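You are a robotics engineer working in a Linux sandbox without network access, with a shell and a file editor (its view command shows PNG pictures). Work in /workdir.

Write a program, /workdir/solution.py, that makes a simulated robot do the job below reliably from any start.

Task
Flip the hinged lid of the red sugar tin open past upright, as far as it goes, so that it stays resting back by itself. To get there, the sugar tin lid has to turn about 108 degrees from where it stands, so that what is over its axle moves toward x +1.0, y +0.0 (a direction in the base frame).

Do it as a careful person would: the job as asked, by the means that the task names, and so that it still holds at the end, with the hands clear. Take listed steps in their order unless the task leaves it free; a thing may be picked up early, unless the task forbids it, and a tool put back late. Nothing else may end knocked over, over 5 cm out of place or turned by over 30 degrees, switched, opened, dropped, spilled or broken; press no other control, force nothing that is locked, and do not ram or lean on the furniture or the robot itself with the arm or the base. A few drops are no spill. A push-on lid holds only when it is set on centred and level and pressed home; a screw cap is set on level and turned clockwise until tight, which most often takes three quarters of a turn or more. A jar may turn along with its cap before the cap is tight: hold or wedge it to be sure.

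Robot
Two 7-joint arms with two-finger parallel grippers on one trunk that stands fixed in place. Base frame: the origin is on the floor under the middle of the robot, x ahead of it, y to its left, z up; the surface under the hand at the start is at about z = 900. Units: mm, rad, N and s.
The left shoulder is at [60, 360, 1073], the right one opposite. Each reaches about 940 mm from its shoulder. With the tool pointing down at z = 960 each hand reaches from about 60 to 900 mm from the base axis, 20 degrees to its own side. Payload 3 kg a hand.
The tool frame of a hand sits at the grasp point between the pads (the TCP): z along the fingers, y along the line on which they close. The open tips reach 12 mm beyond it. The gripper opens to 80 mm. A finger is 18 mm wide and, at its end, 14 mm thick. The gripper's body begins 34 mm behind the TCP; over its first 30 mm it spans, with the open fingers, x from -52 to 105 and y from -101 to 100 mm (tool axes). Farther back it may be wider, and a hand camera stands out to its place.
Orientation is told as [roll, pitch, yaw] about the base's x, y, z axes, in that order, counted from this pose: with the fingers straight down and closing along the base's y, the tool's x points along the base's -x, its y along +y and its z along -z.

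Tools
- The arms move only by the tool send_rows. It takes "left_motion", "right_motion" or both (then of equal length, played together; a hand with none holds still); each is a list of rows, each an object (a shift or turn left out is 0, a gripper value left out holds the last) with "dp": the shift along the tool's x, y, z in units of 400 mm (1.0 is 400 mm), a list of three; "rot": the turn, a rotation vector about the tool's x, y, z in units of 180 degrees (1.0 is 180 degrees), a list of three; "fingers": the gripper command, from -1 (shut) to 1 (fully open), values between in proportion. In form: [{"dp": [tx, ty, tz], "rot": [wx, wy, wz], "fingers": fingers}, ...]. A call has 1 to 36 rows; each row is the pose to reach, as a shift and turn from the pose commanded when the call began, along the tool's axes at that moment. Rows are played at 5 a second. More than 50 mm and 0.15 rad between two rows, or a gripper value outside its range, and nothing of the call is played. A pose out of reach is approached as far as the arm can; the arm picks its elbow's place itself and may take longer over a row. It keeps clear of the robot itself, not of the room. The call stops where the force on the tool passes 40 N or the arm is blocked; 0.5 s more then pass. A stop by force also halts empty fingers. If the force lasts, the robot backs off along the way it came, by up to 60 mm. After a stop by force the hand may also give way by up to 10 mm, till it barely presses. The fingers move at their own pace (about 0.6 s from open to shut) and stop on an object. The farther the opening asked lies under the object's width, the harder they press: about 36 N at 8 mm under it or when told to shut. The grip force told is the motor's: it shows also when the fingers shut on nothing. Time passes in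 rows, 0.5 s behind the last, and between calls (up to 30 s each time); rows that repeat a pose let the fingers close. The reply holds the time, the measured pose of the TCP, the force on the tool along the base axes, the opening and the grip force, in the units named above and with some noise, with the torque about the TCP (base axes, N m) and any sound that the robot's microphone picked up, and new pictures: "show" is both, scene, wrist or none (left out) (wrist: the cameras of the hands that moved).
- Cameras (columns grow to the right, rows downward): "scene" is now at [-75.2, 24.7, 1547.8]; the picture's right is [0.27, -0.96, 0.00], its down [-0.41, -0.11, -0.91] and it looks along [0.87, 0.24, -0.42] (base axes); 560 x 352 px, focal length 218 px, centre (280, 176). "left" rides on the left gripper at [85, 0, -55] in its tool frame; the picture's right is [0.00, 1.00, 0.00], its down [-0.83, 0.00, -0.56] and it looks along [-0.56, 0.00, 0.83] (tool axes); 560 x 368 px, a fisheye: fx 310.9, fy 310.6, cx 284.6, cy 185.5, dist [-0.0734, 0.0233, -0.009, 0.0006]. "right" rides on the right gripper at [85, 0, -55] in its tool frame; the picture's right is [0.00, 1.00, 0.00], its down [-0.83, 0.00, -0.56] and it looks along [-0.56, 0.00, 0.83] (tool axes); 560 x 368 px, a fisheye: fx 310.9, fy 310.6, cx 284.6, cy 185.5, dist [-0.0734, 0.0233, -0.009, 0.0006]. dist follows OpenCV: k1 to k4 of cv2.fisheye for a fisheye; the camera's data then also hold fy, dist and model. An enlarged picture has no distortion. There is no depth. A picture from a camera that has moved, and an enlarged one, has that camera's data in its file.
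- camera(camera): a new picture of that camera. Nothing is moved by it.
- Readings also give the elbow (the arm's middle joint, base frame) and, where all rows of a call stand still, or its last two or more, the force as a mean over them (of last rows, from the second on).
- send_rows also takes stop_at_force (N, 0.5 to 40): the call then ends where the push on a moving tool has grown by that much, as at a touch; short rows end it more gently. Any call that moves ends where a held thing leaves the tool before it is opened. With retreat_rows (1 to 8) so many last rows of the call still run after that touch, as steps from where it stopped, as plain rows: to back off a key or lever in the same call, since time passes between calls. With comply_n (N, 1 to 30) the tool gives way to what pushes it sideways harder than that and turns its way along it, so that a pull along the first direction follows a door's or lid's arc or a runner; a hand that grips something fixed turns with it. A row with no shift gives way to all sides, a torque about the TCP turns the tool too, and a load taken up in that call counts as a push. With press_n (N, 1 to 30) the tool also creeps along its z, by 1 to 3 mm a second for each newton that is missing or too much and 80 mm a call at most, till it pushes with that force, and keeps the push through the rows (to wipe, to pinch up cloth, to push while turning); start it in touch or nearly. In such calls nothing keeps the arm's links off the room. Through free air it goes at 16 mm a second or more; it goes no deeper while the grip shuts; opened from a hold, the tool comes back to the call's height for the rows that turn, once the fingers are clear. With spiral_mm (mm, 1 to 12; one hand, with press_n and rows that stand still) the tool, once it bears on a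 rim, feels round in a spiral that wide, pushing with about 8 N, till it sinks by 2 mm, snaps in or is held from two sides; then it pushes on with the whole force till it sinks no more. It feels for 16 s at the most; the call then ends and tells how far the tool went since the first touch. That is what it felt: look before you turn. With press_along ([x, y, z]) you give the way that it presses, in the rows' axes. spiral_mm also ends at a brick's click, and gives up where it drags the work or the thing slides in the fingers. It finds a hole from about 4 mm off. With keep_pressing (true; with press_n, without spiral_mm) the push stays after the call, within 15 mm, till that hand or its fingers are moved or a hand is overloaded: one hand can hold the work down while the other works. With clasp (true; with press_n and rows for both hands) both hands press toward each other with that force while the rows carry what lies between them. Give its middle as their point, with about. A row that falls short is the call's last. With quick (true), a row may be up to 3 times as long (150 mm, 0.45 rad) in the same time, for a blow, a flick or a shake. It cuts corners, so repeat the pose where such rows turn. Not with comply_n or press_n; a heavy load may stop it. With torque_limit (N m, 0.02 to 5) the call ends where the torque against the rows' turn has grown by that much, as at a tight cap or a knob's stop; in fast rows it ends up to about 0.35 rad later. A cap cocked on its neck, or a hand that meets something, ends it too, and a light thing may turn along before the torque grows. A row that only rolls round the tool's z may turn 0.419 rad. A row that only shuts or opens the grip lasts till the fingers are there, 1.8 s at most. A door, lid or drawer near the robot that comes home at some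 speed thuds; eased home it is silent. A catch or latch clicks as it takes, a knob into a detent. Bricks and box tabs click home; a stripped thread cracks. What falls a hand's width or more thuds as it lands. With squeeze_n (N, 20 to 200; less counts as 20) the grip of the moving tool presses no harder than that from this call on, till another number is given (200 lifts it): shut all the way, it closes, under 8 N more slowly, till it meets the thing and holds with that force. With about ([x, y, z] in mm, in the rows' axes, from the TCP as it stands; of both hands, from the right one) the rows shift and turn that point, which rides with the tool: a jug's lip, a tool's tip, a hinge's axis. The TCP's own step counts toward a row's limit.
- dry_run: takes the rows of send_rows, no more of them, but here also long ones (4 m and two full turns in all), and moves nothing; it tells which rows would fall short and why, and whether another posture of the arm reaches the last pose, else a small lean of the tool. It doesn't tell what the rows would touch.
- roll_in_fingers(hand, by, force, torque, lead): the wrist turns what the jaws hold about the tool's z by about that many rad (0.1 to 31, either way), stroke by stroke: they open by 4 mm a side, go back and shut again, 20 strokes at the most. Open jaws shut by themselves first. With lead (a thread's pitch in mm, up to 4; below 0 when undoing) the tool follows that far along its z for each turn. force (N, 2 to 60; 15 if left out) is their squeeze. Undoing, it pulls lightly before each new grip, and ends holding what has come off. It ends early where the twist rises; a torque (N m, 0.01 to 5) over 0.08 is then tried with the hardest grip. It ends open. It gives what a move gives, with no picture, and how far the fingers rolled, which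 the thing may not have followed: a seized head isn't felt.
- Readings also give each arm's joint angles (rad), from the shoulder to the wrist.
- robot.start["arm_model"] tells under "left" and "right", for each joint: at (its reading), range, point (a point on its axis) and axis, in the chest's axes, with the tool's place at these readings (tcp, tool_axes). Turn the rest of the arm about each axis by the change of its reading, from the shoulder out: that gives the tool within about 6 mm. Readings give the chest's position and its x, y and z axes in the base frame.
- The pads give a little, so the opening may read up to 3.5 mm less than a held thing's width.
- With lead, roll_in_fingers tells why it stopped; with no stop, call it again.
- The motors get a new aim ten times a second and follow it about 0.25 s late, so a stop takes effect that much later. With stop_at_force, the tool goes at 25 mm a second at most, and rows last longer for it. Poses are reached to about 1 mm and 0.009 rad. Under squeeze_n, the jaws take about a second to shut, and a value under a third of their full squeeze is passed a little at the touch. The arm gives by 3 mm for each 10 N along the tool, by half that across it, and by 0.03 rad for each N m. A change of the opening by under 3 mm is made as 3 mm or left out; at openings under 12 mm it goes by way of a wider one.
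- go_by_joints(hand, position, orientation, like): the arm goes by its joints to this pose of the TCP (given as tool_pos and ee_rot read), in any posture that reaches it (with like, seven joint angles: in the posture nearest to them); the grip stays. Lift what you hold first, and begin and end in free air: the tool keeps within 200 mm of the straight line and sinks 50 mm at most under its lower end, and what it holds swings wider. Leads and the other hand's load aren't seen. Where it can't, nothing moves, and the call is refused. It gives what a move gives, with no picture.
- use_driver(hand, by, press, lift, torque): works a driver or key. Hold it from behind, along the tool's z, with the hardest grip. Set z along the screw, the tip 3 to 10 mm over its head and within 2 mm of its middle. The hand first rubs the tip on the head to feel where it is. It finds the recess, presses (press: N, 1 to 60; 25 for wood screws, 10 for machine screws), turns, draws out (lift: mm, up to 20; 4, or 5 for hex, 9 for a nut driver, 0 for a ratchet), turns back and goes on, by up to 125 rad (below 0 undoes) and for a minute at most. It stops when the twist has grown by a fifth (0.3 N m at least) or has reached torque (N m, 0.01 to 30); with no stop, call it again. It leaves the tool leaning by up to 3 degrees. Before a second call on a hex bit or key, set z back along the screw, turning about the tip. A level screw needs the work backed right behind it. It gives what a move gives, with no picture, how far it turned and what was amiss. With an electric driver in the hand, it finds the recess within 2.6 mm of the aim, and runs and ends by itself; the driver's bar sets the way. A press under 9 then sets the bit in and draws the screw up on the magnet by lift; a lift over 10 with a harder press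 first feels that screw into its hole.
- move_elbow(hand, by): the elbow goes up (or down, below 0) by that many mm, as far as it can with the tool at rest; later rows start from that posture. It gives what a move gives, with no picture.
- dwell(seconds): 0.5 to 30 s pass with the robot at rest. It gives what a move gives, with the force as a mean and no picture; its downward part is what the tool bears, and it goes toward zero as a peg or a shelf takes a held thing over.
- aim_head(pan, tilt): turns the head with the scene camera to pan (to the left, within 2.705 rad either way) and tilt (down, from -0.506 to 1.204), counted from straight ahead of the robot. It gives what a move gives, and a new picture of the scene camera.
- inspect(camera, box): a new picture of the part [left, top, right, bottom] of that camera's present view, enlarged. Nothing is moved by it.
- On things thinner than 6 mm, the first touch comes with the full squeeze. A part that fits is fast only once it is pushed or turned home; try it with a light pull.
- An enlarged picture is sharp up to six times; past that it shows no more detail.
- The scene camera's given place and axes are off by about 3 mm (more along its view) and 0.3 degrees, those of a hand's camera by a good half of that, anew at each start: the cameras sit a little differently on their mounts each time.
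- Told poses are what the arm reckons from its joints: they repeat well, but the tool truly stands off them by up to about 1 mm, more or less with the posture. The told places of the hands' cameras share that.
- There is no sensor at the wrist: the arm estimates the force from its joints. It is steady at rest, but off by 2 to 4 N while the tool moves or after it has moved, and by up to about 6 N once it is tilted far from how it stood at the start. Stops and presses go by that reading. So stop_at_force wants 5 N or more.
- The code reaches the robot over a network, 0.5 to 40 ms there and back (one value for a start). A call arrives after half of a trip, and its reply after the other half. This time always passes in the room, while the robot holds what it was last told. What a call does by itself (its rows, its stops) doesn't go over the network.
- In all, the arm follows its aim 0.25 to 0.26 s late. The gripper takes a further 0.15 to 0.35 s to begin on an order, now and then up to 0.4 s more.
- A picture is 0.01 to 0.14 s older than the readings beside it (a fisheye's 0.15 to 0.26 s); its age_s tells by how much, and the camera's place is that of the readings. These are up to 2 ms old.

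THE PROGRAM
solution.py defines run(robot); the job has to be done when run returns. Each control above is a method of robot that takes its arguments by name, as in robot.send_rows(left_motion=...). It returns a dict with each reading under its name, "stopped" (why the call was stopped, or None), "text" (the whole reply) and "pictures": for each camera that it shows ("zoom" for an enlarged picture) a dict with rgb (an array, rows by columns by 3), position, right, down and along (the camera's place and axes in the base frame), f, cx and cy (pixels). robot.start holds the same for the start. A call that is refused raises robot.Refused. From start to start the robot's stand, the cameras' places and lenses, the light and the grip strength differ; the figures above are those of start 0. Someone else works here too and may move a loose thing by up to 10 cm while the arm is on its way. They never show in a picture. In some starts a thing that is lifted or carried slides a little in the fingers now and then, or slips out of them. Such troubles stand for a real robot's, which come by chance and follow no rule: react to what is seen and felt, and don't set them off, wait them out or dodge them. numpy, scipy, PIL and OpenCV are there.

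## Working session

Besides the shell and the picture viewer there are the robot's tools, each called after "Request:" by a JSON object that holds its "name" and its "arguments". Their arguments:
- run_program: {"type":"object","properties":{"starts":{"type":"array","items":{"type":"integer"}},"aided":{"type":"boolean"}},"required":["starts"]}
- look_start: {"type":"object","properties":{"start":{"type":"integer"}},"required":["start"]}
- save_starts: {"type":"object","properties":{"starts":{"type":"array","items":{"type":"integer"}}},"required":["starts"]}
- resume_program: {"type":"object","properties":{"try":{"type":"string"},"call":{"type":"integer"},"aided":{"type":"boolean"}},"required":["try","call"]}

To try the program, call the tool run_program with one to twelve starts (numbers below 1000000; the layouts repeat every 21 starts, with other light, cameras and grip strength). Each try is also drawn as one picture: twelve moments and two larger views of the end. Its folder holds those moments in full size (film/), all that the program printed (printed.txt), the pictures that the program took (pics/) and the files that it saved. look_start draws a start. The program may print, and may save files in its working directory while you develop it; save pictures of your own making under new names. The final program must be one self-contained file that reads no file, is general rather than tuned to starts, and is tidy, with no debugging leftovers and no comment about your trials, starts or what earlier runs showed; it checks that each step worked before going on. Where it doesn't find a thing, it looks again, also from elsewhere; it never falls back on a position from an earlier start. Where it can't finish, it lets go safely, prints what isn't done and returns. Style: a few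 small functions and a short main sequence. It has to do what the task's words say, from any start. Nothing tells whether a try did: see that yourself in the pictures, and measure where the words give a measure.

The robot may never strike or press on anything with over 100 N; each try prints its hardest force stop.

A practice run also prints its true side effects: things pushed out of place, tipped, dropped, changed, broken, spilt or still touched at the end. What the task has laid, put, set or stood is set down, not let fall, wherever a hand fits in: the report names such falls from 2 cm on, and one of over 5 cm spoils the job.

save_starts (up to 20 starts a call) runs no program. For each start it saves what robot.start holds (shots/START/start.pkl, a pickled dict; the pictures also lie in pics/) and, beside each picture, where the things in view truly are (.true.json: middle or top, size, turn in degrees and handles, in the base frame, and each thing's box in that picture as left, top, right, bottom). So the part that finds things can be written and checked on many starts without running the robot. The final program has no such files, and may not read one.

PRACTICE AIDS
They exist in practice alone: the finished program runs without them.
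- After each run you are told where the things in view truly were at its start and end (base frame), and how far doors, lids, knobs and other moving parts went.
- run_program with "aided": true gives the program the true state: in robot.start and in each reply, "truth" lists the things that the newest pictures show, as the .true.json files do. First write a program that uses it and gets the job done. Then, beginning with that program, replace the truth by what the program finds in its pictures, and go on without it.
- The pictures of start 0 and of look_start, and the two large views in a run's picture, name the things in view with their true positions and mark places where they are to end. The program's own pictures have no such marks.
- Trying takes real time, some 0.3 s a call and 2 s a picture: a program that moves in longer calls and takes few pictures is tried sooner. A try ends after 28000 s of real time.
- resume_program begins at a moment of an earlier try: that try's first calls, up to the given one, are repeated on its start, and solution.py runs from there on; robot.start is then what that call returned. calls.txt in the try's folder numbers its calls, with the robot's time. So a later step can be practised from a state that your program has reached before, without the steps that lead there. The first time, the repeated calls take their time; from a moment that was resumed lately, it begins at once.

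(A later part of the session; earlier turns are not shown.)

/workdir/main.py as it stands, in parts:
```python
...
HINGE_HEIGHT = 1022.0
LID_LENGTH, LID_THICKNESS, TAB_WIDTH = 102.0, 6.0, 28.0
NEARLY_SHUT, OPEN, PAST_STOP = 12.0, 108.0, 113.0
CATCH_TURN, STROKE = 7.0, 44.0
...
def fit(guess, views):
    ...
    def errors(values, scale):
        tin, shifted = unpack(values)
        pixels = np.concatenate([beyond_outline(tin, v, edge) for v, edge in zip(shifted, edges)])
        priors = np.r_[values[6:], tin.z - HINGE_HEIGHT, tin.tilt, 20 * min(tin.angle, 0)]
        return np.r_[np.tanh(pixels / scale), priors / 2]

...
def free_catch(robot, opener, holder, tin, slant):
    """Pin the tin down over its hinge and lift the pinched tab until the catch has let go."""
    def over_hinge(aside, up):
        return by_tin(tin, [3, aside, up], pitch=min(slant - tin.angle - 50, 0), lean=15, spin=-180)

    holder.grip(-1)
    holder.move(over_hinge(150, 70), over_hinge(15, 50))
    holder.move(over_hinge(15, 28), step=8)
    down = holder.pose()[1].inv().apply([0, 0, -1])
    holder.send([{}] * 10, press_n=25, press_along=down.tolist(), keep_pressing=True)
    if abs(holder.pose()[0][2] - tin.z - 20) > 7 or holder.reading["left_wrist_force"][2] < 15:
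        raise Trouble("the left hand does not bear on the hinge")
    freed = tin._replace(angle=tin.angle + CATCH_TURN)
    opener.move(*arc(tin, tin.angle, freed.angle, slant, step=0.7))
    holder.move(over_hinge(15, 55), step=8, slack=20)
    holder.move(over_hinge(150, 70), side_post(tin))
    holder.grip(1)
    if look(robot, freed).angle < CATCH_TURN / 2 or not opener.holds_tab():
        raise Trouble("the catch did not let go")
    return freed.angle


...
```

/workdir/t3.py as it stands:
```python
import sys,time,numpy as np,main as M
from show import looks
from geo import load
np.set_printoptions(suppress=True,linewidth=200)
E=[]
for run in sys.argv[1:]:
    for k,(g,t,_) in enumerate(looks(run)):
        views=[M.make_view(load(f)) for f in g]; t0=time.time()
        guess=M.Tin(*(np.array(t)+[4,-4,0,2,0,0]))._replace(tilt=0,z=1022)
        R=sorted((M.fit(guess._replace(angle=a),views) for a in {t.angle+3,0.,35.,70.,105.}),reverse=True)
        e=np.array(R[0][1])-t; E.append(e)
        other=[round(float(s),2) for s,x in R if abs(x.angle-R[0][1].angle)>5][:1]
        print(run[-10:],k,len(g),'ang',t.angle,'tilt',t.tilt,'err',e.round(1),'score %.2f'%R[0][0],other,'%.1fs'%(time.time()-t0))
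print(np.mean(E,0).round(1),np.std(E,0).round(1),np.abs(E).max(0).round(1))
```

Request:
{"name": "run_program", "arguments": {"starts": [3,4,5,6,7,8], "aided": true}}

```text
start 3: the program ran to its end; ended at 91 s after 63 calls; force stops 0; side effects: none; picture: runs/012_start3/film.png
truly, at the start (base frame, mm): sugar tin lid middle [599.0, 0.0, 1025.0], turned to -0.0 degrees (shut 0.0, open 110.0); sugar tin middle [600.0, 0.0, 960.0], turned -90.0 degrees; fork middle [931.0, 207.0, 982.0], turned 117.0 degrees; wooden fork middle [952.0, 76.0, 1029.0], turned 88.0 degrees; plastic cooking spoon middle [975.0, 87.0, 1047.0], turned 101.0 degrees
truly, at the end (base frame, mm): sugar tin lid middle [674.0, 2.0, 1070.0], turned to 109.7 degrees (shut 0.0, open 110.0); sugar tin middle [603.0, 2.0, 960.0], turned -91.0 degrees; fork middle [931.0, 207.0, 982.0], turned 117.0 degrees; fork middle [946.0, 229.0, 973.0], turned 96.0 degrees; wooden fork middle [952.0, 76.0, 1029.0], turned 88.0 degrees; fork middle [960.0, 193.0, 999.0], turned -18.0 degrees; nylon scraper middle [941.0, 59.0, 1011.0], turned 73.0 degrees; fork middle [960.0, 240.0, 984.0], turned 90.0 degrees; dishwasher power button middle [438.0, 63.0, 783.0], slid to -0.0 (shut 0.0, open 2.0); plastic cooking spoon middle [975.0, 87.0, 1047.0], turned 101.0 degrees; spoon middle [957.0, 245.0, 995.0], turned 44.0 degrees; fork middle [974.0, 152.0, 999.0], turned -83.0 degrees; cutlery drainer middle [968.0, 210.0, 969.0], turned -90.0 degrees; tongs arm middle [926.0, -11.0, 996.0], turned to 0.2 degrees (shut 0.0, open 18.0); spoon middle [995.0, 168.0, 997.0], turned -54.0 degrees; kitchen tongs middle [954.0, -18.0, 1020.0], turned 167.0 degrees
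truly, parts that move: sugar tin lid turns from 0 (shut) to 110 (open) degrees: -0 at the start, -0 to 109.7 on the way, 109.7 at the end; dishwasher power button slides from 0 (shut) to 2 (open) mm: -0 at the start, -0 to -0 on the way, -0 at the end; tongs arm turns from 0 (shut) to 18 (open) degrees: 0.2 at the start, 0.2 to 0.2 on the way, 0.2 at the end; washer start button slides from 0 (shut) to 2 (open) mm: -0 at the start, -0 to -0 on the way, -0 at the end; tongs lock ring slides from 0 (shut) to 6 (open) mm: 0 at the start, 0 to 0 on the way, 0 at the end
t12 est [651.9, 0.7, 1021.5, -0.0, -0.2, 0.0] true [651, 0, 1022] -0.0 yaw -90.0 tilt 0 sc 0.94 n4 alt [(0.55, 40)] F [-1, 0, -1] w 52.0 0 q7 0.766
t16 est [651.7, 0.5, 1022.2, -0.1, 0.1, 0.1] true [651, 0, 1022] -0.0 yaw -90.0 tilt 0 sc 0.80 n4 alt [(0.51, 54)] F [0, -1, 0] w 52.0 0 q7 1.792
t42 est [652.1, 2.9, 1022.5, 0.7, 0.3, 5.7] true [651, 1, 1022] 7.5 yaw -90.0 tilt 0 sc 0.83 n5 alt [(0.46, 25)] F [-1, 0, -1] w 27.5 21 q7 1.473
t48 est [648.9, 1.9, 1021.9, -0.2, -0.3, 37.6] true [649, 1, 1022] 38.7 yaw -90.0 tilt 0 sc 0.84 n5 alt [(0.56, 0)] F [-1, 1, -2] w 27.5 21 q7 0.756
t55 est [649.3, 1.9, 1022.0, -0.1, 0.2, 38.6] true [649, 1, 1022] 38.7 yaw -90.0 tilt 0 sc 1.29 n5 alt [(0.65, 0)] F [-1, -1, 0] w 51.7 0 q7 1.304
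t64 est [649.0, 3.5, 1021.9, -0.2, 0.2, 73.0] true [649, 2, 1023] 75.7 yaw -90.0 tilt 0 sc 0.63 n13 alt [(0.49, 56)] F [0, 1, -3] w 27.5 21 q7 0.724
t74 est [649.4, 2.8, 1022.3, -0.5, 0.3, 75.7] true [649, 2, 1022] 75.7 yaw -90.0 tilt 0 sc 0.89 n5 alt [(0.21, 7)] F [-1, -2, 2] w 51.7 0 q7 1.585
t83 est [654.1, 2.3, 1022.2, -0.5, -0.3, 111.0] true [654, 2, 1022] 109.6 yaw -91.0 tilt 0 sc 1.07 n5 alt [(0.44, 68)] F [1, 0, 3] w 27.5 21 q7 0.812
t91 est [654.9, 2.5, 1021.8, -0.4, -0.2, 109.9] true [654, 2, 1022] 109.7 yaw -91.0 tilt 0 sc 0.95 n5 alt [(0.57, 42)] F [1, 0, 0] w 51.7 0 q7 0.782
Done: the lid rests open at 110 degrees.

start 4: the program ran to its end; ended at 91 s after 63 calls; force stops 0; side effects: none; picture: runs/012_start4/film.png
truly, at the start (base frame, mm): sugar tin lid middle [549.0, -50.0, 1025.0], turned to -0.0 degrees (shut 0.0, open 110.0); sugar tin middle [550.0, -50.0, 960.0], turned -90.0 degrees; fork middle [881.0, 157.0, 982.0], turned 117.0 degrees; wooden fork middle [902.0, 26.0, 1029.0], turned 88.0 degrees; plastic cooking spoon middle [925.0, 38.0, 1047.0], turned 101.0 degrees
truly, at the end (base frame, mm): sugar tin lid middle [623.0, -56.0, 1070.0], turned to 108.9 degrees (shut 0.0, open 110.0); sugar tin middle [552.0, -57.0, 960.0], turned -90.0 degrees; fork middle [881.0, 157.0, 982.0], turned 117.0 degrees; fork middle [896.0, 179.0, 973.0], turned 96.0 degrees; wooden fork middle [902.0, 26.0, 1029.0], turned 88.0 degrees; nylon scraper middle [891.0, 10.0, 1011.0], turned 73.0 degrees; fork middle [910.0, 143.0, 999.0], turned -18.0 degrees; fork middle [910.0, 190.0, 984.0], turned 90.0 degrees; plastic cooking spoon middle [925.0, 38.0, 1047.0], turned 101.0 degrees; spoon middle [907.0, 195.0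, 995.0], turned 44.0 degrees; fork middle [924.0, 102.0, 999.0], turned -83.0 degrees; fork middle [923.0, 214.0, 996.0], turned 90.0 degrees; cutlery drainer middle [918.0, 160.0, 969.0], turned -90.0 degrees; tongs arm middle [876.0, -61.0, 996.0], turned to 0.2 degrees (shut 0.0, open 18.0); spoon middle [945.0, 118.0, 997.0], turned -54.0 degrees; kitchen tongs middle [904.0, -68.0, 1020.0], turned 167.0 degrees
truly, parts that move: sugar tin lid turns from 0 (shut) to 110 (open) degrees: -0 at the start, -0 to 110 on the way, 108.9 at the end; tongs arm turns from 0 (shut) to 18 (open) degrees: 0.2 at the start, 0.2 to 0.2 on the way, 0.2 at the end; dishwasher power button slides from 0 (shut) to 2 (open) mm: -0 at the start, -0 to -0 on the way, -0 at the end; tongs lock ring slides from 0 (shut) to 6 (open) mm: 0 at the start, 0 to 0 on the way, 0 at the end
t12 est [599.8, -52.2, 1021.9, -0.0, -0.2, 0.0] true [601, -50, 1022] -0.0 yaw -90.0 tilt 0 sc 0.94 n4 alt [(0.77, 306)] F [0, 1, 0] w 51.9 0 q7 0.661
t16 est [598.8, -52.0, 1022.0, -0.1, 0.0, 0.1] true [601, -50, 1022] -0.0 yaw -90.0 tilt 0 sc 0.82 n4 alt [(0.45, 43)] F [0, -1, 2] w 51.9 0 q7 1.347
t43 est [598.9, -51.9, 1022.4, 0.3, 0.2, 4.6] true [600, -50, 1022] 6.9 yaw -89.0 tilt 0 sc 0.85 n5 alt [(0.45, 38)] F [-2, 0, 0] w 27.3 29 q7 1.1
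t48 est [598.8, -53.6, 1023.0, 0.0, -0.4, 34.8] true [600, -52, 1022] 37.1 yaw -90.0 tilt 0 sc 0.62 n17 alt [(0.62, 395)] F [-2, -1, 0] w 27.3 29 q7 0.6
t56 est [598.3, -53.6, 1021.8, 0.4, -0.1, 37.0] true [600, -52, 1022] 37.0 yaw -90.0 tilt 0 sc 0.83 n5 alt [(0.43, 0)] F [0, -1, 1] w 52.5 0 q7 0.922
t65 est [601.3, -56.2, 1022.5, 0.3, -0.1, 70.0] true [603, -54, 1022] 72.5 yaw -90.0 tilt 0 sc 0.57 n13 alt [(0.52, 66)] F [-2, 1, 3] w 27.3 29 q7 0.585
t74 est [600.8, -56.4, 1021.4, 0.1, -0.0, 72.6] true [603, -54, 1022] 72.5 yaw -90.0 tilt 0 sc 1.02 n5 alt [(0.37, 40)] F [0, -2, 1] w 52.5 0 q7 1.005
t83 est [604.4, -58.5, 1022.5, 0.5, 1.0, 110.3] true [606, -57, 1022] 110.0 yaw -90.0 tilt 1 sc 0.75 n5 alt [(0.33, 72)] F [1, 0, 5] w 27.3 30 q7 0.637
t91 est [601.6, -58.6, 1022.4, 0.5, -0.3, 109.2] true [603, -57, 1022] 108.9 yaw -90.0 tilt 0 sc 0.96 n5 alt [(0.54, 42)] F [0, 0, 1] w 52.5 0 q7 0.529
Done: the lid rests open at 109 degrees.

start 5: the program ran to its end; ended at 91 s after 63 calls; force stops 0; side effects: none; picture: runs/012_start5/film.png
truly, at the start (base frame, mm): sugar tin lid middle [549.0, 0.0, 1025.0], turned to -0.0 degrees (shut 0.0, open 110.0); sugar tin middle [550.0, 0.0, 960.0], turned -90.0 degrees
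truly, at the end (base frame, mm): sugar tin lid middle [620.0, -4.0, 1070.0], turned to 109.5 degrees (shut 0.0, open 110.0); sugar tin middle [549.0, -3.0, 960.0], turned -91.0 degrees; fork middle [881.0, 207.0, 982.0], turned 117.0 degrees; fork middle [896.0, 229.0, 973.0], turned 96.0 degrees; wooden fork middle [902.0, 76.0, 1029.0], turned 88.0 degrees; nylon scraper middle [891.0, 60.0, 1011.0], turned 73.0 degrees; fork middle [910.0, 193.0, 999.0], turned -18.0 degrees; fork middle [910.0, 240.0, 984.0], turned 90.0 degrees; plastic cooking spoon middle [925.0, 88.0, 1047.0], turned 101.0 degrees; spoon middle [907.0, 245.0, 995.0], turned 44.0 degrees; fork middle [924.0, 152.0, 999.0], turned -83.0 degrees; cutlery drainer middle [918.0, 210.0, 969.0], turned -90.0 degrees; tongs arm middle [876.0, -11.0, 996.0], turned to 0.2 degrees (shut 0.0, open 18.0); spoon middle [945.0, 168.0, 997.0], turned -54.0 degrees; washer start button middle [350.0, 333.0, 776.0], slid to -0.0 (shut 0.0, open 2.0); kitchen tongs middle [904.0, -18.0, 1020.0], turned 167.0 degrees
truly, parts that move: sugar tin lid turns from 0 (shut) to 110 (open) degrees: -0 at the start, -0 to 110 on the way, 109.5 at the end; tongs arm turns from 0 (shut) to 18 (open) degrees: 0.2 at the start, 0.2 to 0.2 on the way, 0.2 at the end; dishwasher auto button slides from 0 (shut) to 2 (open) mm: -0 at the start, -0 to -0 on the way, -0 at the end; dishwasher eco button slides from 0 (shut) to 2 (open) mm: -0 at the start, -0 to -0 on the way, -0 at the end; dishwasher intensive button slides from 0 (shut) to 2 (open) mm: -0 at the start, -0 to -0 on the way, -0 at the end; dishwasher power button slides from 0 (shut) to 2 (open) mm: -0 at the start, -0 to -0 on the way, -0 at the end; dishwasher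 quick button slides from 0 (shut) to 2 (open) mm: -0 at the start, -0 to -0 on the way, -0 at the end; tongs lock ring slides from 0 (shut) to 6 (open) mm: 0 at the start, 0 to 0 on the way, 0 at the end
t12 est [601.0, 0.8, 1022.2, 0.1, -0.2, 0.0] true [601, 0, 1022] -0.0 yaw -90.0 tilt 0 sc 0.93 n4 alt [(0.55, 35)] F [-1, -1, 1] w 52.1 0 q7 0.792
t16 est [600.6, 0.5, 1022.5, 0.2, -0.0, 0.1] true [601, 0, 1022] -0.0 yaw -90.0 tilt 0 sc 0.81 n4 alt [(0.44, 42)] F [-2, 0, 0] w 52.1 0 q7 1.635
t42 est [600.0, -0.6, 1022.2, -0.1, 0.2, 7.1] true [600, -1, 1022] 7.0 yaw -90.0 tilt 0 sc 0.84 n5 alt [(0.45, 39)] F [0, 0, -1] w 27.3 34 q7 1.342
t47 est [596.9, 0.1, 1023.3, 0.0, -0.5, 36.6] true [598, -1, 1022] 38.8 yaw -90.0 tilt 0 sc 0.67 n17 alt [(0.56, 1286)] F [-1, 0, -3] w 27.3 34 q7 0.721
t56 est [597.3, -0.2, 1022.3, 0.2, 0.0, 38.6] true [598, -1, 1022] 38.8 yaw -90.0 tilt 0 sc 1.27 n5 alt [(0.65, 0)] F [-1, -1, -1] w 52.4 0 q7 1.159
t65 est [597.3, -1.0, 1023.5, -0.1, -0.7, 72.9] true [598, -2, 1023] 75.3 yaw -90.0 tilt 1 sc 0.57 n13 alt [(0.47, 60)] F [-2, -1, -1] w 27.3 34 q7 0.703
t75 est [598.9, -1.9, 1022.0, -0.5, -0.2, 76.3] true [599, -2, 1022] 75.7 yaw -90.0 tilt 0 sc 0.94 n5 alt [(0.42, 43)] F [-2, 0, -1] w 52.4 0 q7 1.281
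t84 est [601.3, -3.2, 1022.7, -0.8, 0.4, 110.5] true [602, -4, 1022] 110.0 yaw -91.0 tilt 1 sc 0.81 n5 alt [(0.35, 73)] F [-1, 0, 5] w 27.3 35 q7 0.761
t91 est [599.9, -3.0, 1022.6, -0.6, -0.4, 109.9] true [600, -4, 1022] 109.5 yaw -91.0 tilt 0 sc 0.94 n5 alt [(0.56, 42)] F [0, 0, 0] w 52.4 0 q7 0.733
Done: the lid rests open at 110 degrees.

start 6: the program ran to its end; ended at 89 s after 63 calls; force stops 0; side effects: none; picture: runs/012_start6/film.png
truly, at the start (base frame, mm): sugar tin lid middle [599.0, 0.0, 1025.0], turned to -0.0 degrees (shut 0.0, open 110.0); sugar tin middle [600.0, 0.0, 960.0], turned -90.0 degrees
truly, at the end (base frame, mm): sugar tin lid middle [676.0, 2.0, 1070.0], turned to 110.0 degrees (shut 0.0, open 110.0); sugar tin middle [605.0, 1.0, 960.0], turned -89.0 degrees; fork middle [931.0, 207.0, 982.0], turned 117.0 degrees; fork middle [946.0, 229.0, 973.0], turned 96.0 degrees; wooden fork middle [952.0, 76.0, 1029.0], turned 88.0 degrees; nylon scraper middle [941.0, 59.0, 1011.0], turned 73.0 degrees; fork middle [960.0, 193.0, 999.0], turned -18.0 degrees; fork middle [960.0, 240.0, 984.0], turned 90.0 degrees; plastic cooking spoon middle [975.0, 87.0, 1047.0], turned 101.0 degrees; spoon middle [957.0, 245.0, 995.0], turned 44.0 degrees; fork middle [974.0, 152.0, 999.0], turned -83.0 degrees; cutlery drainer middle [968.0, 210.0, 969.0], turned -90.0 degrees; tongs arm middle [926.0, -11.0, 996.0], turned to 0.2 degrees (shut 0.0, open 18.0); spoon middle [995.0, 168.0, 997.0], turned -54.0 degrees; kitchen tongs middle [954.0, -18.0, 1020.0], turned 167.0 degrees; washer start button middle [401.0, 333.0, 776.0], slid to -0.0 (shut 0.0, open 2.0)
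truly, parts that move: sugar tin lid turns from 0 (shut) to 110 (open) degrees: -0 at the start, -0 to 110 on the way, 110 at the end; tongs arm turns from 0 (shut) to 18 (open) degrees: 0.2 at the start, 0.2 to 0.2 on the way, 0.2 at the end; tongs lock ring slides from 0 (shut) to 6 (open) mm: 0 at the start, 0 to 0 on the way, 0 at the end; washer start button slides from 0 (shut) to 2 (open) mm: -0 at the start, -0 to -0 on the way, -0 at the end
t13 est [652.3, 0.5, 1021.2, 0.0, -0.3, 0.0] true [651, 0, 1022] -0.0 yaw -90.0 tilt 0 sc 0.94 n4 alt [(0.51, 44)] F [0, 0, -1] w 52.0 0 q7 0.805
t16 est [652.1, 1.0, 1022.2, 0.5, -0.2, 0.1] true [651, 0, 1022] -0.0 yaw -90.0 tilt 0 sc 0.81 n4 alt [(0.44, 44)] F [0, 1, 0] w 52.0 0 q7 1.808
t44 est [651.5, 1.8, 1022.0, 0.8, 0.0, 6.6] true [650, 0, 1022] 8.2 yaw -90.0 tilt 0 sc 0.82 n5 alt [(0.47, 34)] F [0, 0, -2] w 27.4 42 q7 1.473
t49 est [648.7, 1.6, 1022.0, 0.9, -0.3, 37.6] true [648, 0, 1022] 39.5 yaw -89.0 tilt 0 sc 0.70 n5 alt [(0.45, 0)] F [1, 0, -2] w 27.4 41 q7 0.723
t56 est [649.8, 1.9, 1021.9, 1.3, -0.0, 39.5] true [649, 1, 1022] 39.7 yaw -89.0 tilt 0 sc 1.30 n5 alt [(0.63, 0)] F [1, 1, 0] w 52.4 0 q7 1.29
t65 est [649.4, 2.7, 1022.4, 1.3, -0.8, 76.0] true [649, 2, 1024] 76.0 yaw -89.0 tilt 1 sc 0.71 n5 alt [(0.48, 68)] F [-1, 1, -3] w 27.4 42 q7 0.67
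t73 est [652.0, 2.5, 1022.0, 0.9, 0.2, 76.6] true [650, 2, 1022] 76.7 yaw -89.0 tilt 0 sc 0.85 n5 alt [(0.29, 48)] F [0, 0, -1] w 52.3 0 q7 1.473
t82 est [656.5, 2.3, 1021.7, 0.8, -0.3, 110.4] true [656, 2, 1022] 110.0 yaw -89.0 tilt 0 sc 0.90 n5 alt [(0.35, 69)] F [-1, 1, 1] w 27.4 42 q7 0.742
t89 est [657.0, 2.9, 1021.6, 1.1, -0.3, 110.3] true [656, 2, 1022] 110.0 yaw -89.0 tilt 0 sc 0.94 n5 alt [(0.54, 43)] F [0, 0, 0] w 52.4 0 q7 0.759
Done: the lid rests open at 110 degrees.

start 7: the program ran to its end; ended at 92 s after 63 calls; force stops 0; side effects: none; picture: runs/012_start7/film.png
truly, at the start (base frame, mm): sugar tin lid middle [549.0, -50.0, 1025.0], turned to -0.0 degrees (shut 0.0, open 110.0)
truly, at the end (base frame, mm): sugar tin lid middle [623.0, -59.0, 1070.0], turned to 109.3 degrees (shut 0.0, open 110.0); sugar tin middle [552.0, -58.0, 960.0], turned -91.0 degrees; fork middle [881.0, 157.0, 982.0], turned 117.0 degrees; fork middle [896.0, 179.0, 973.0], turned 96.0 degrees; wooden fork middle [902.0, 26.0, 1029.0], turned 88.0 degrees; nylon scraper middle [891.0, 10.0, 1011.0], turned 73.0 degrees; fork middle [910.0, 143.0, 999.0], turned -18.0 degrees; fork middle [910.0, 190.0, 984.0], turned 90.0 degrees; plastic cooking spoon middle [925.0, 38.0, 1047.0], turned 101.0 degrees; spoon middle [907.0, 195.0, 995.0], turned 44.0 degrees; fork middle [924.0, 102.0, 999.0], turned -83.0 degrees; fork middle [923.0, 214.0, 996.0], turned 90.0 degrees; cutlery drainer middle [918.0, 160.0, 969.0], turned -90.0 degrees; tongs arm middle [876.0, -61.0, 996.0], turned to 0.2 degrees (shut 0.0, open 18.0); spoon middle [945.0, 118.0, 997.0], turned -54.0 degrees; kitchen tongs middle [904.0, -68.0, 1020.0], turned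 167.0 degrees
truly, parts that move: sugar tin lid turns from 0 (shut) to 110 (open) degrees: -0 at the start, -0 to 110 on the way, 109.3 at the end; tongs arm turns from 0 (shut) to 18 (open) degrees: 0.2 at the start, 0.2 to 0.2 on the way, 0.2 at the end; dishwasher auto button slides from 0 (shut) to 2 (open) mm: -0 at the start, -0 to -0 on the way, -0 at the end; dishwasher eco button slides from 0 (shut) to 2 (open) mm: -0 at the start, -0 to -0 on the way, -0 at the end; dishwasher intensive button slides from 0 (shut) to 2 (open) mm: -0 at the start, -0 to -0 on the way, -0 at the end; dishwasher power button slides from 0 (shut) to 2 (open) mm: -0 at the start, -0 to -0 on the way, -0 at the end; dishwasher quick button slides from 0 (shut) to 2 (open) mm: -0 at the start, -0 to -0 on the way, -0 at the end; tongs lock ring slides from 0 (shut) to 6 (open) mm: 0 at the start, 0 to 0 on the way, 0 at the end
t12 est [601.2, -52.8, 1022.0, -0.4, -0.1, 0.0] true [601, -50, 1022] -0.0 yaw -90.0 tilt 0 sc 0.93 n4 alt [(0.56, 34)] F [1, 0, 0] w 51.9 0 q7 0.658
t16 est [600.7, -52.7, 1022.5, -0.2, 0.1, 0.0] true [601, -50, 1022] -0.0 yaw -90.0 tilt 0 sc 0.80 n4 alt [(0.45, 41)] F [0, 1, 2] w 51.9 0 q7 1.335
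t42 est [601.8, -53.0, 1022.9, 0.7, 0.2, 4.5] true [602, -52, 1022] 6.9 yaw -89.0 tilt 0 sc 0.83 n5 alt [(0.45, 39)] F [0, 1, 2] w 27.3 25 q7 1.101
t48 est [600.2, -55.8, 1022.4, -0.3, -0.4, 37.9] true [601, -53, 1022] 37.6 yaw -90.0 tilt 0 sc 0.66 n17 alt [(0.6, 334)] F [2, 0, 0] w 27.5 25 q7 0.602
t57 est [600.4, -55.4, 1022.2, -0.4, 0.1, 37.5] true [601, -53, 1022] 37.6 yaw -90.0 tilt 0 sc 1.22 n5 alt [(0.64, 0)] F [0, 1, 0] w 52.5 0 q7 0.883
t66 est [600.4, -58.5, 1022.5, -0.6, -0.3, 75.9] true [601, -56, 1022] 75.5 yaw -90.0 tilt 0 sc 0.70 n17 alt [(0.52, 69)] F [1, 0, -1] w 27.5 25 q7 0.602
t76 est [600.9, -58.2, 1022.2, -0.6, -0.1, 75.8] true [601, -56, 1022] 75.4 yaw -90.0 tilt 0 sc 1.03 n5 alt [(0.4, 45)] F [1, 1, 0] w 52.5 0 q7 0.89
t85 est [603.8, -61.3, 1022.4, -1.0, 0.5, 110.8] true [604, -59, 1022] 110.0 yaw -91.0 tilt 1 sc 0.77 n5 alt [(0.35, 82)] F [1, -1, 3] w 27.5 25 q7 0.656
t92 est [602.6, -61.5, 1022.3, -0.9, -0.2, 109.6] true [603, -59, 1022] 109.3 yaw -91.0 tilt 0 sc 0.95 n5 alt [(0.54, 43)] F [2, 1, 0] w 51.6 0 q7 0.525
Done: the lid rests open at 110 degrees.

start 8: the program ran to its end; ended at 93 s after 63 calls; force stops 0; side effects: none; picture: runs/012_start8/film.png
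truly, at the start (base frame, mm): sugar tin lid middle [549.0, 0.0, 1025.0], turned to -0.0 degrees (shut 0.0, open 110.0); sugar tin middle [550.0, 0.0, 960.0], turned -90.0 degrees
truly, at the end (base frame, mm): sugar tin lid middle [627.0, -5.0, 1070.0], turned to 109.9 degrees (shut 0.0, open 110.0); sugar tin middle [555.0, -4.0, 960.0], turned -90.0 degrees; fork middle [881.0, 207.0, 982.0], turned 117.0 degrees; fork middle [896.0, 229.0, 973.0], turned 96.0 degrees; wooden fork middle [902.0, 76.0, 1029.0], turned 88.0 degrees; nylon scraper middle [891.0, 59.0, 1011.0], turned 73.0 degrees; fork middle [910.0, 193.0, 999.0], turned -18.0 degrees; dishwasher intensive button middle [388.0, -45.0, 783.0], slid to -0.0 (shut 0.0, open 2.0); fork middle [910.0, 240.0, 984.0], turned 90.0 degrees; plastic cooking spoon middle [925.0, 87.0, 1047.0], turned 101.0 degrees; spoon middle [907.0, 245.0, 995.0], turned 44.0 degrees; dishwasher power button middle [388.0, 63.0, 783.0], slid to -0.0 (shut 0.0, open 2.0); fork middle [924.0, 152.0, 999.0], turned -83.0 degrees; fork middle [923.0, 264.0, 996.0], turned 90.0 degrees; cutlery drainer middle [918.0, 210.0, 969.0], turned -90.0 degrees; tongs arm middle [876.0, -11.0, 996.0], turned to 0.2 degrees (shut 0.0, open 18.0)
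truly, parts that move: sugar tin lid turns from 0 (shut) to 110 (open) degrees: -0 at the start, -0 to 110 on the way, 109.9 at the end; tongs arm turns from 0 (shut) to 18 (open) degrees: 0.2 at the start, 0.2 to 0.2 on the way, 0.2 at the end; dishwasher power button slides from 0 (shut) to 2 (open) mm: -0 at the start, -0 to -0 on the way, -0 at the end; dishwasher intensive button slides from 0 (shut) to 2 (open) mm: -0 at the start, -0 to -0 on the way, -0 at the end; dishwasher auto button slides from 0 (shut) to 2 (open) mm: -0 at the start, -0 to -0 on the way, -0 at the end; dishwasher eco button slides from 0 (shut) to 2 (open) mm: -0 at the start, -0 to -0 on the way, -0 at the end; dishwasher quick button slides from 0 (shut) to 2 (open) mm: -0 at the start, -0 to -0 on the way, -0 at the end; tongs lock ring slides from 0 (shut) to 6 (open) mm: 0 at the start, 0 to 0 on the way, 0 at the end
t12 est [603.7, -1.6, 1021.8, -0.1, -0.2, 0.0] true [601, 0, 1022] -0.0 yaw -90.0 tilt 0 sc 0.94 n4 alt [(0.52, 42)] F [1, 0, 1] w 51.9 0 q7 0.805
t16 est [602.6, -1.4, 1023.2, -0.1, -0.0, 0.0] true [601, 0, 1022] -0.0 yaw -90.0 tilt 0 sc 0.81 n4 alt [(0.45, 43)] F [0, 0, 0] w 51.9 0 q7 1.669
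t43 est [603.7, -1.7, 1022.6, 0.6, 0.3, 7.0] true [601, -1, 1022] 7.1 yaw -90.0 tilt 0 sc 0.87 n5 alt [(0.47, 40)] F [0, -1, 0] w 27.3 42 q7 1.353
t48 est [600.2, -2.9, 1022.4, -0.2, -0.6, 39.5] true [598, -2, 1022] 39.3 yaw -90.0 tilt 0 sc 0.69 n17 alt [(0.61, 693)] F [0, -1, -2] w 27.3 43 q7 0.723
t57 est [600.6, -2.7, 1022.4, -0.2, 0.2, 39.1] true [599, -2, 1022] 39.1 yaw -90.0 tilt 0 sc 1.22 n5 alt [(0.67, 0)] F [1, 0, 0] w 52.2 0 q7 1.147
t67 est [600.2, -3.9, 1023.3, -0.3, -1.2, 78.4] true [598, -3, 1024] 78.1 yaw -90.0 tilt 1 sc 0.70 n17 alt [(0.48, 61)] F [-1, -1, -2] w 27.3 42 q7 0.688
t76 est [602.3, -4.0, 1022.6, -0.4, 0.2, 78.5] true [600, -3, 1022] 78.6 yaw -90.0 tilt 0 sc 0.88 n5 alt [(0.31, 45)] F [1, 0, 1] w 52.2 0 q7 1.152
t85 est [607.7, -5.8, 1022.1, -0.2, -0.3, 110.6] true [606, -5, 1022] 110.0 yaw -90.0 tilt 0 sc 0.82 n5 alt [(0.34, 71)] F [-1, -1, 2] w 27.3 42 q7 0.712
t92 est [608.9, -5.7, 1022.2, -0.3, -0.3, 110.2] true [606, -5, 1022] 109.9 yaw -90.0 tilt 0 sc 0.96 n5 alt [(0.54, 43)] F [0, -1, 0] w 52.2 0 q7 0.754
Done: the lid rests open at 110 degrees.
```

```bash
cd /workdir && python - <<'EOF'
s=open('main.py').read()
s=s.replace('''        priors = np.r_[values[6:], tin.z - HINGE_HEIGHT, tin.tilt, 20 * min(tin.angle, 0)]
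''','''        out_of_range = tin.angle - np.clip(tin.angle, 0, 120)
        priors = np.r_[values[6:], tin.z - HINGE_HEIGHT, tin.tilt, 20 * out_of_range]
''')
s=s.replace('NEARLY_SHUT, OPEN, PAST_STOP = 12.0, 108.0, 113.0','LATCHED, NEARLY_SHUT, OPEN, PAST_STOP = 2.0, 12.0, 108.0, 113.0')
s=s.replace('.angle < CATCH_TURN / 2 or','.angle < LATCHED or')
open('main.py','w').write(s)
EOF
cat main.py dbg.py > solution.py; python t3.py runs/012_start4 runs/012_start5 runs/012_start8
```

```text
012_start4 0 2 ang -0.0 tilt 0.0 err [-1.2 -2.2 -0.1 -0.  -0.2  0. ] score 0.94 [0.54] 0.7s
012_start4 1 2 ang -0.0 tilt 0.0 err [-2.2 -2.  -0.  -0.1  0.   0.1] score 0.82 [0.45] 0.7s
012_start4 2 2 ang 6.9 tilt 0.0 err [-1.1 -1.9  0.4 -0.7  0.2 -2.3] score 0.85 [0.46] 0.7s
012_start4 3 2 ang 37.1 tilt 0.0 err [-1.2 -1.6  1.   0.  -0.4 -2.3] score 0.62 [0.43] 0.8s
012_start4 4 2 ang 37.0 tilt 0.0 err [-1.7 -1.6 -0.2  0.4 -0.1 -0. ] score 0.83 [0.43] 0.6s
012_start4 5 2 ang 72.5 tilt 0.0 err [-1.7 -2.2  0.5  0.3 -0.1 -2.5] score 0.57 [0.48] 0.8s
012_start4 6 2 ang 72.5 tilt 0.0 err [-2.2 -2.4 -0.6  0.1 -0.   0.1] score 1.02 [0.48] 0.6s
012_start4 7 2 ang 110.0 tilt 1.0 err [-1.6 -1.5  0.5  0.5 -0.   0.3] score 0.75 [0.35] 0.6s
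012_start4 8 2 ang 108.9 tilt 0.0 err [-1.4 -1.6  0.4  0.5 -0.3  0.3] score 0.96 [0.54] 0.5s
012_start5 0 2 ang -0.0 tilt 0.0 err [ 0.   0.8  0.2  0.1 -0.2  0. ] score 0.93 [0.51] 0.6s
012_start5 1 2 ang -0.0 tilt 0.0 err [-0.4  0.5  0.5  0.2 -0.   0.1] score 0.81 [0.44] 0.8s
012_start5 2 2 ang 7.0 tilt 0.0 err [ 0.   0.4  0.2 -0.1  0.2  0.1] score 0.84 [0.45] 0.9s
012_start5 3 2 ang 38.8 tilt 0.0 err [-1.1  1.1  1.3  0.  -0.5 -2.2] score 0.67 [0.44] 0.9s
012_start5 4 2 ang 38.8 tilt 0.0 err [-0.7  0.8  0.3  0.2  0.  -0.2] score 1.27 [0.65] 0.6s
012_start5 5 2 ang 75.3 tilt 1.0 err [-0.7  1.   0.5 -0.1 -1.7 -2.4] score 0.57 [0.47] 1.0s
012_start5 6 2 ang 75.7 tilt 0.0 err [-0.1  0.1 -0.  -0.5 -0.2  0.6] score 0.94 [0.32] 0.6s
012_start5 7 2 ang 110.0 tilt 1.0 err [-0.7  0.8  0.7  0.2 -0.6  0.5] score 0.81 [0.34] 0.6s
012_start5 8 2 ang 109.5 tilt 0.0 err [-0.1  1.   0.6  0.4 -0.4  0.4] score 0.94 [0.56] 0.6s
012_start8 0 2 ang -0.0 tilt 0.0 err [ 2.7 -1.6 -0.2 -0.1 -0.2  0. ] score 0.94 [0.55] 0.8s
012_start8 1 2 ang -0.0 tilt 0.0 err [ 1.6 -1.4  1.2 -0.1 -0.   0. ] score 0.81 [0.45] 0.7s
012_start8 2 2 ang 7.1 tilt 0.0 err [ 2.7 -0.7  0.6  0.6  0.3 -0.1] score 0.87 [0.46] 1.0s
012_start8 3 2 ang 39.3 tilt 0.0 err [ 2.2 -0.9  0.4 -0.2 -0.6  0.2] score 0.69 [0.48] 0.9s
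012_start8 4 2 ang 39.1 tilt 0.0 err [ 1.6 -0.7  0.4 -0.2  0.2 -0. ] score 1.22 [0.67] 0.7s
012_start8 5 2 ang 78.1 tilt 1.0 err [ 2.2 -0.9 -0.7 -0.3 -2.2  0.3] score 0.70 [0.48] 1.0s
012_start8 6 2 ang 78.6 tilt 0.0 err [ 2.3 -1.   0.6 -0.4  0.2 -0.1] score 0.88 [0.31] 0.6s
012_start8 7 2 ang 110.0 tilt 0.0 err [ 1.7 -0.8  0.1 -0.2 -0.3  0.6] score 0.82 [0.37] 0.6s
012_start8 8 2 ang 109.9 tilt 0.0 err [ 2.9 -0.7  0.2 -0.3 -0.3  0.3] score 0.96 [0.54] 0.6s
[ 0.1 -0.7  0.3  0.  -0.3 -0.3] [1.6 1.1 0.5 0.3 0.5 1. ] [2.9 2.4 1.3 0.7 2.2 2.5]
```

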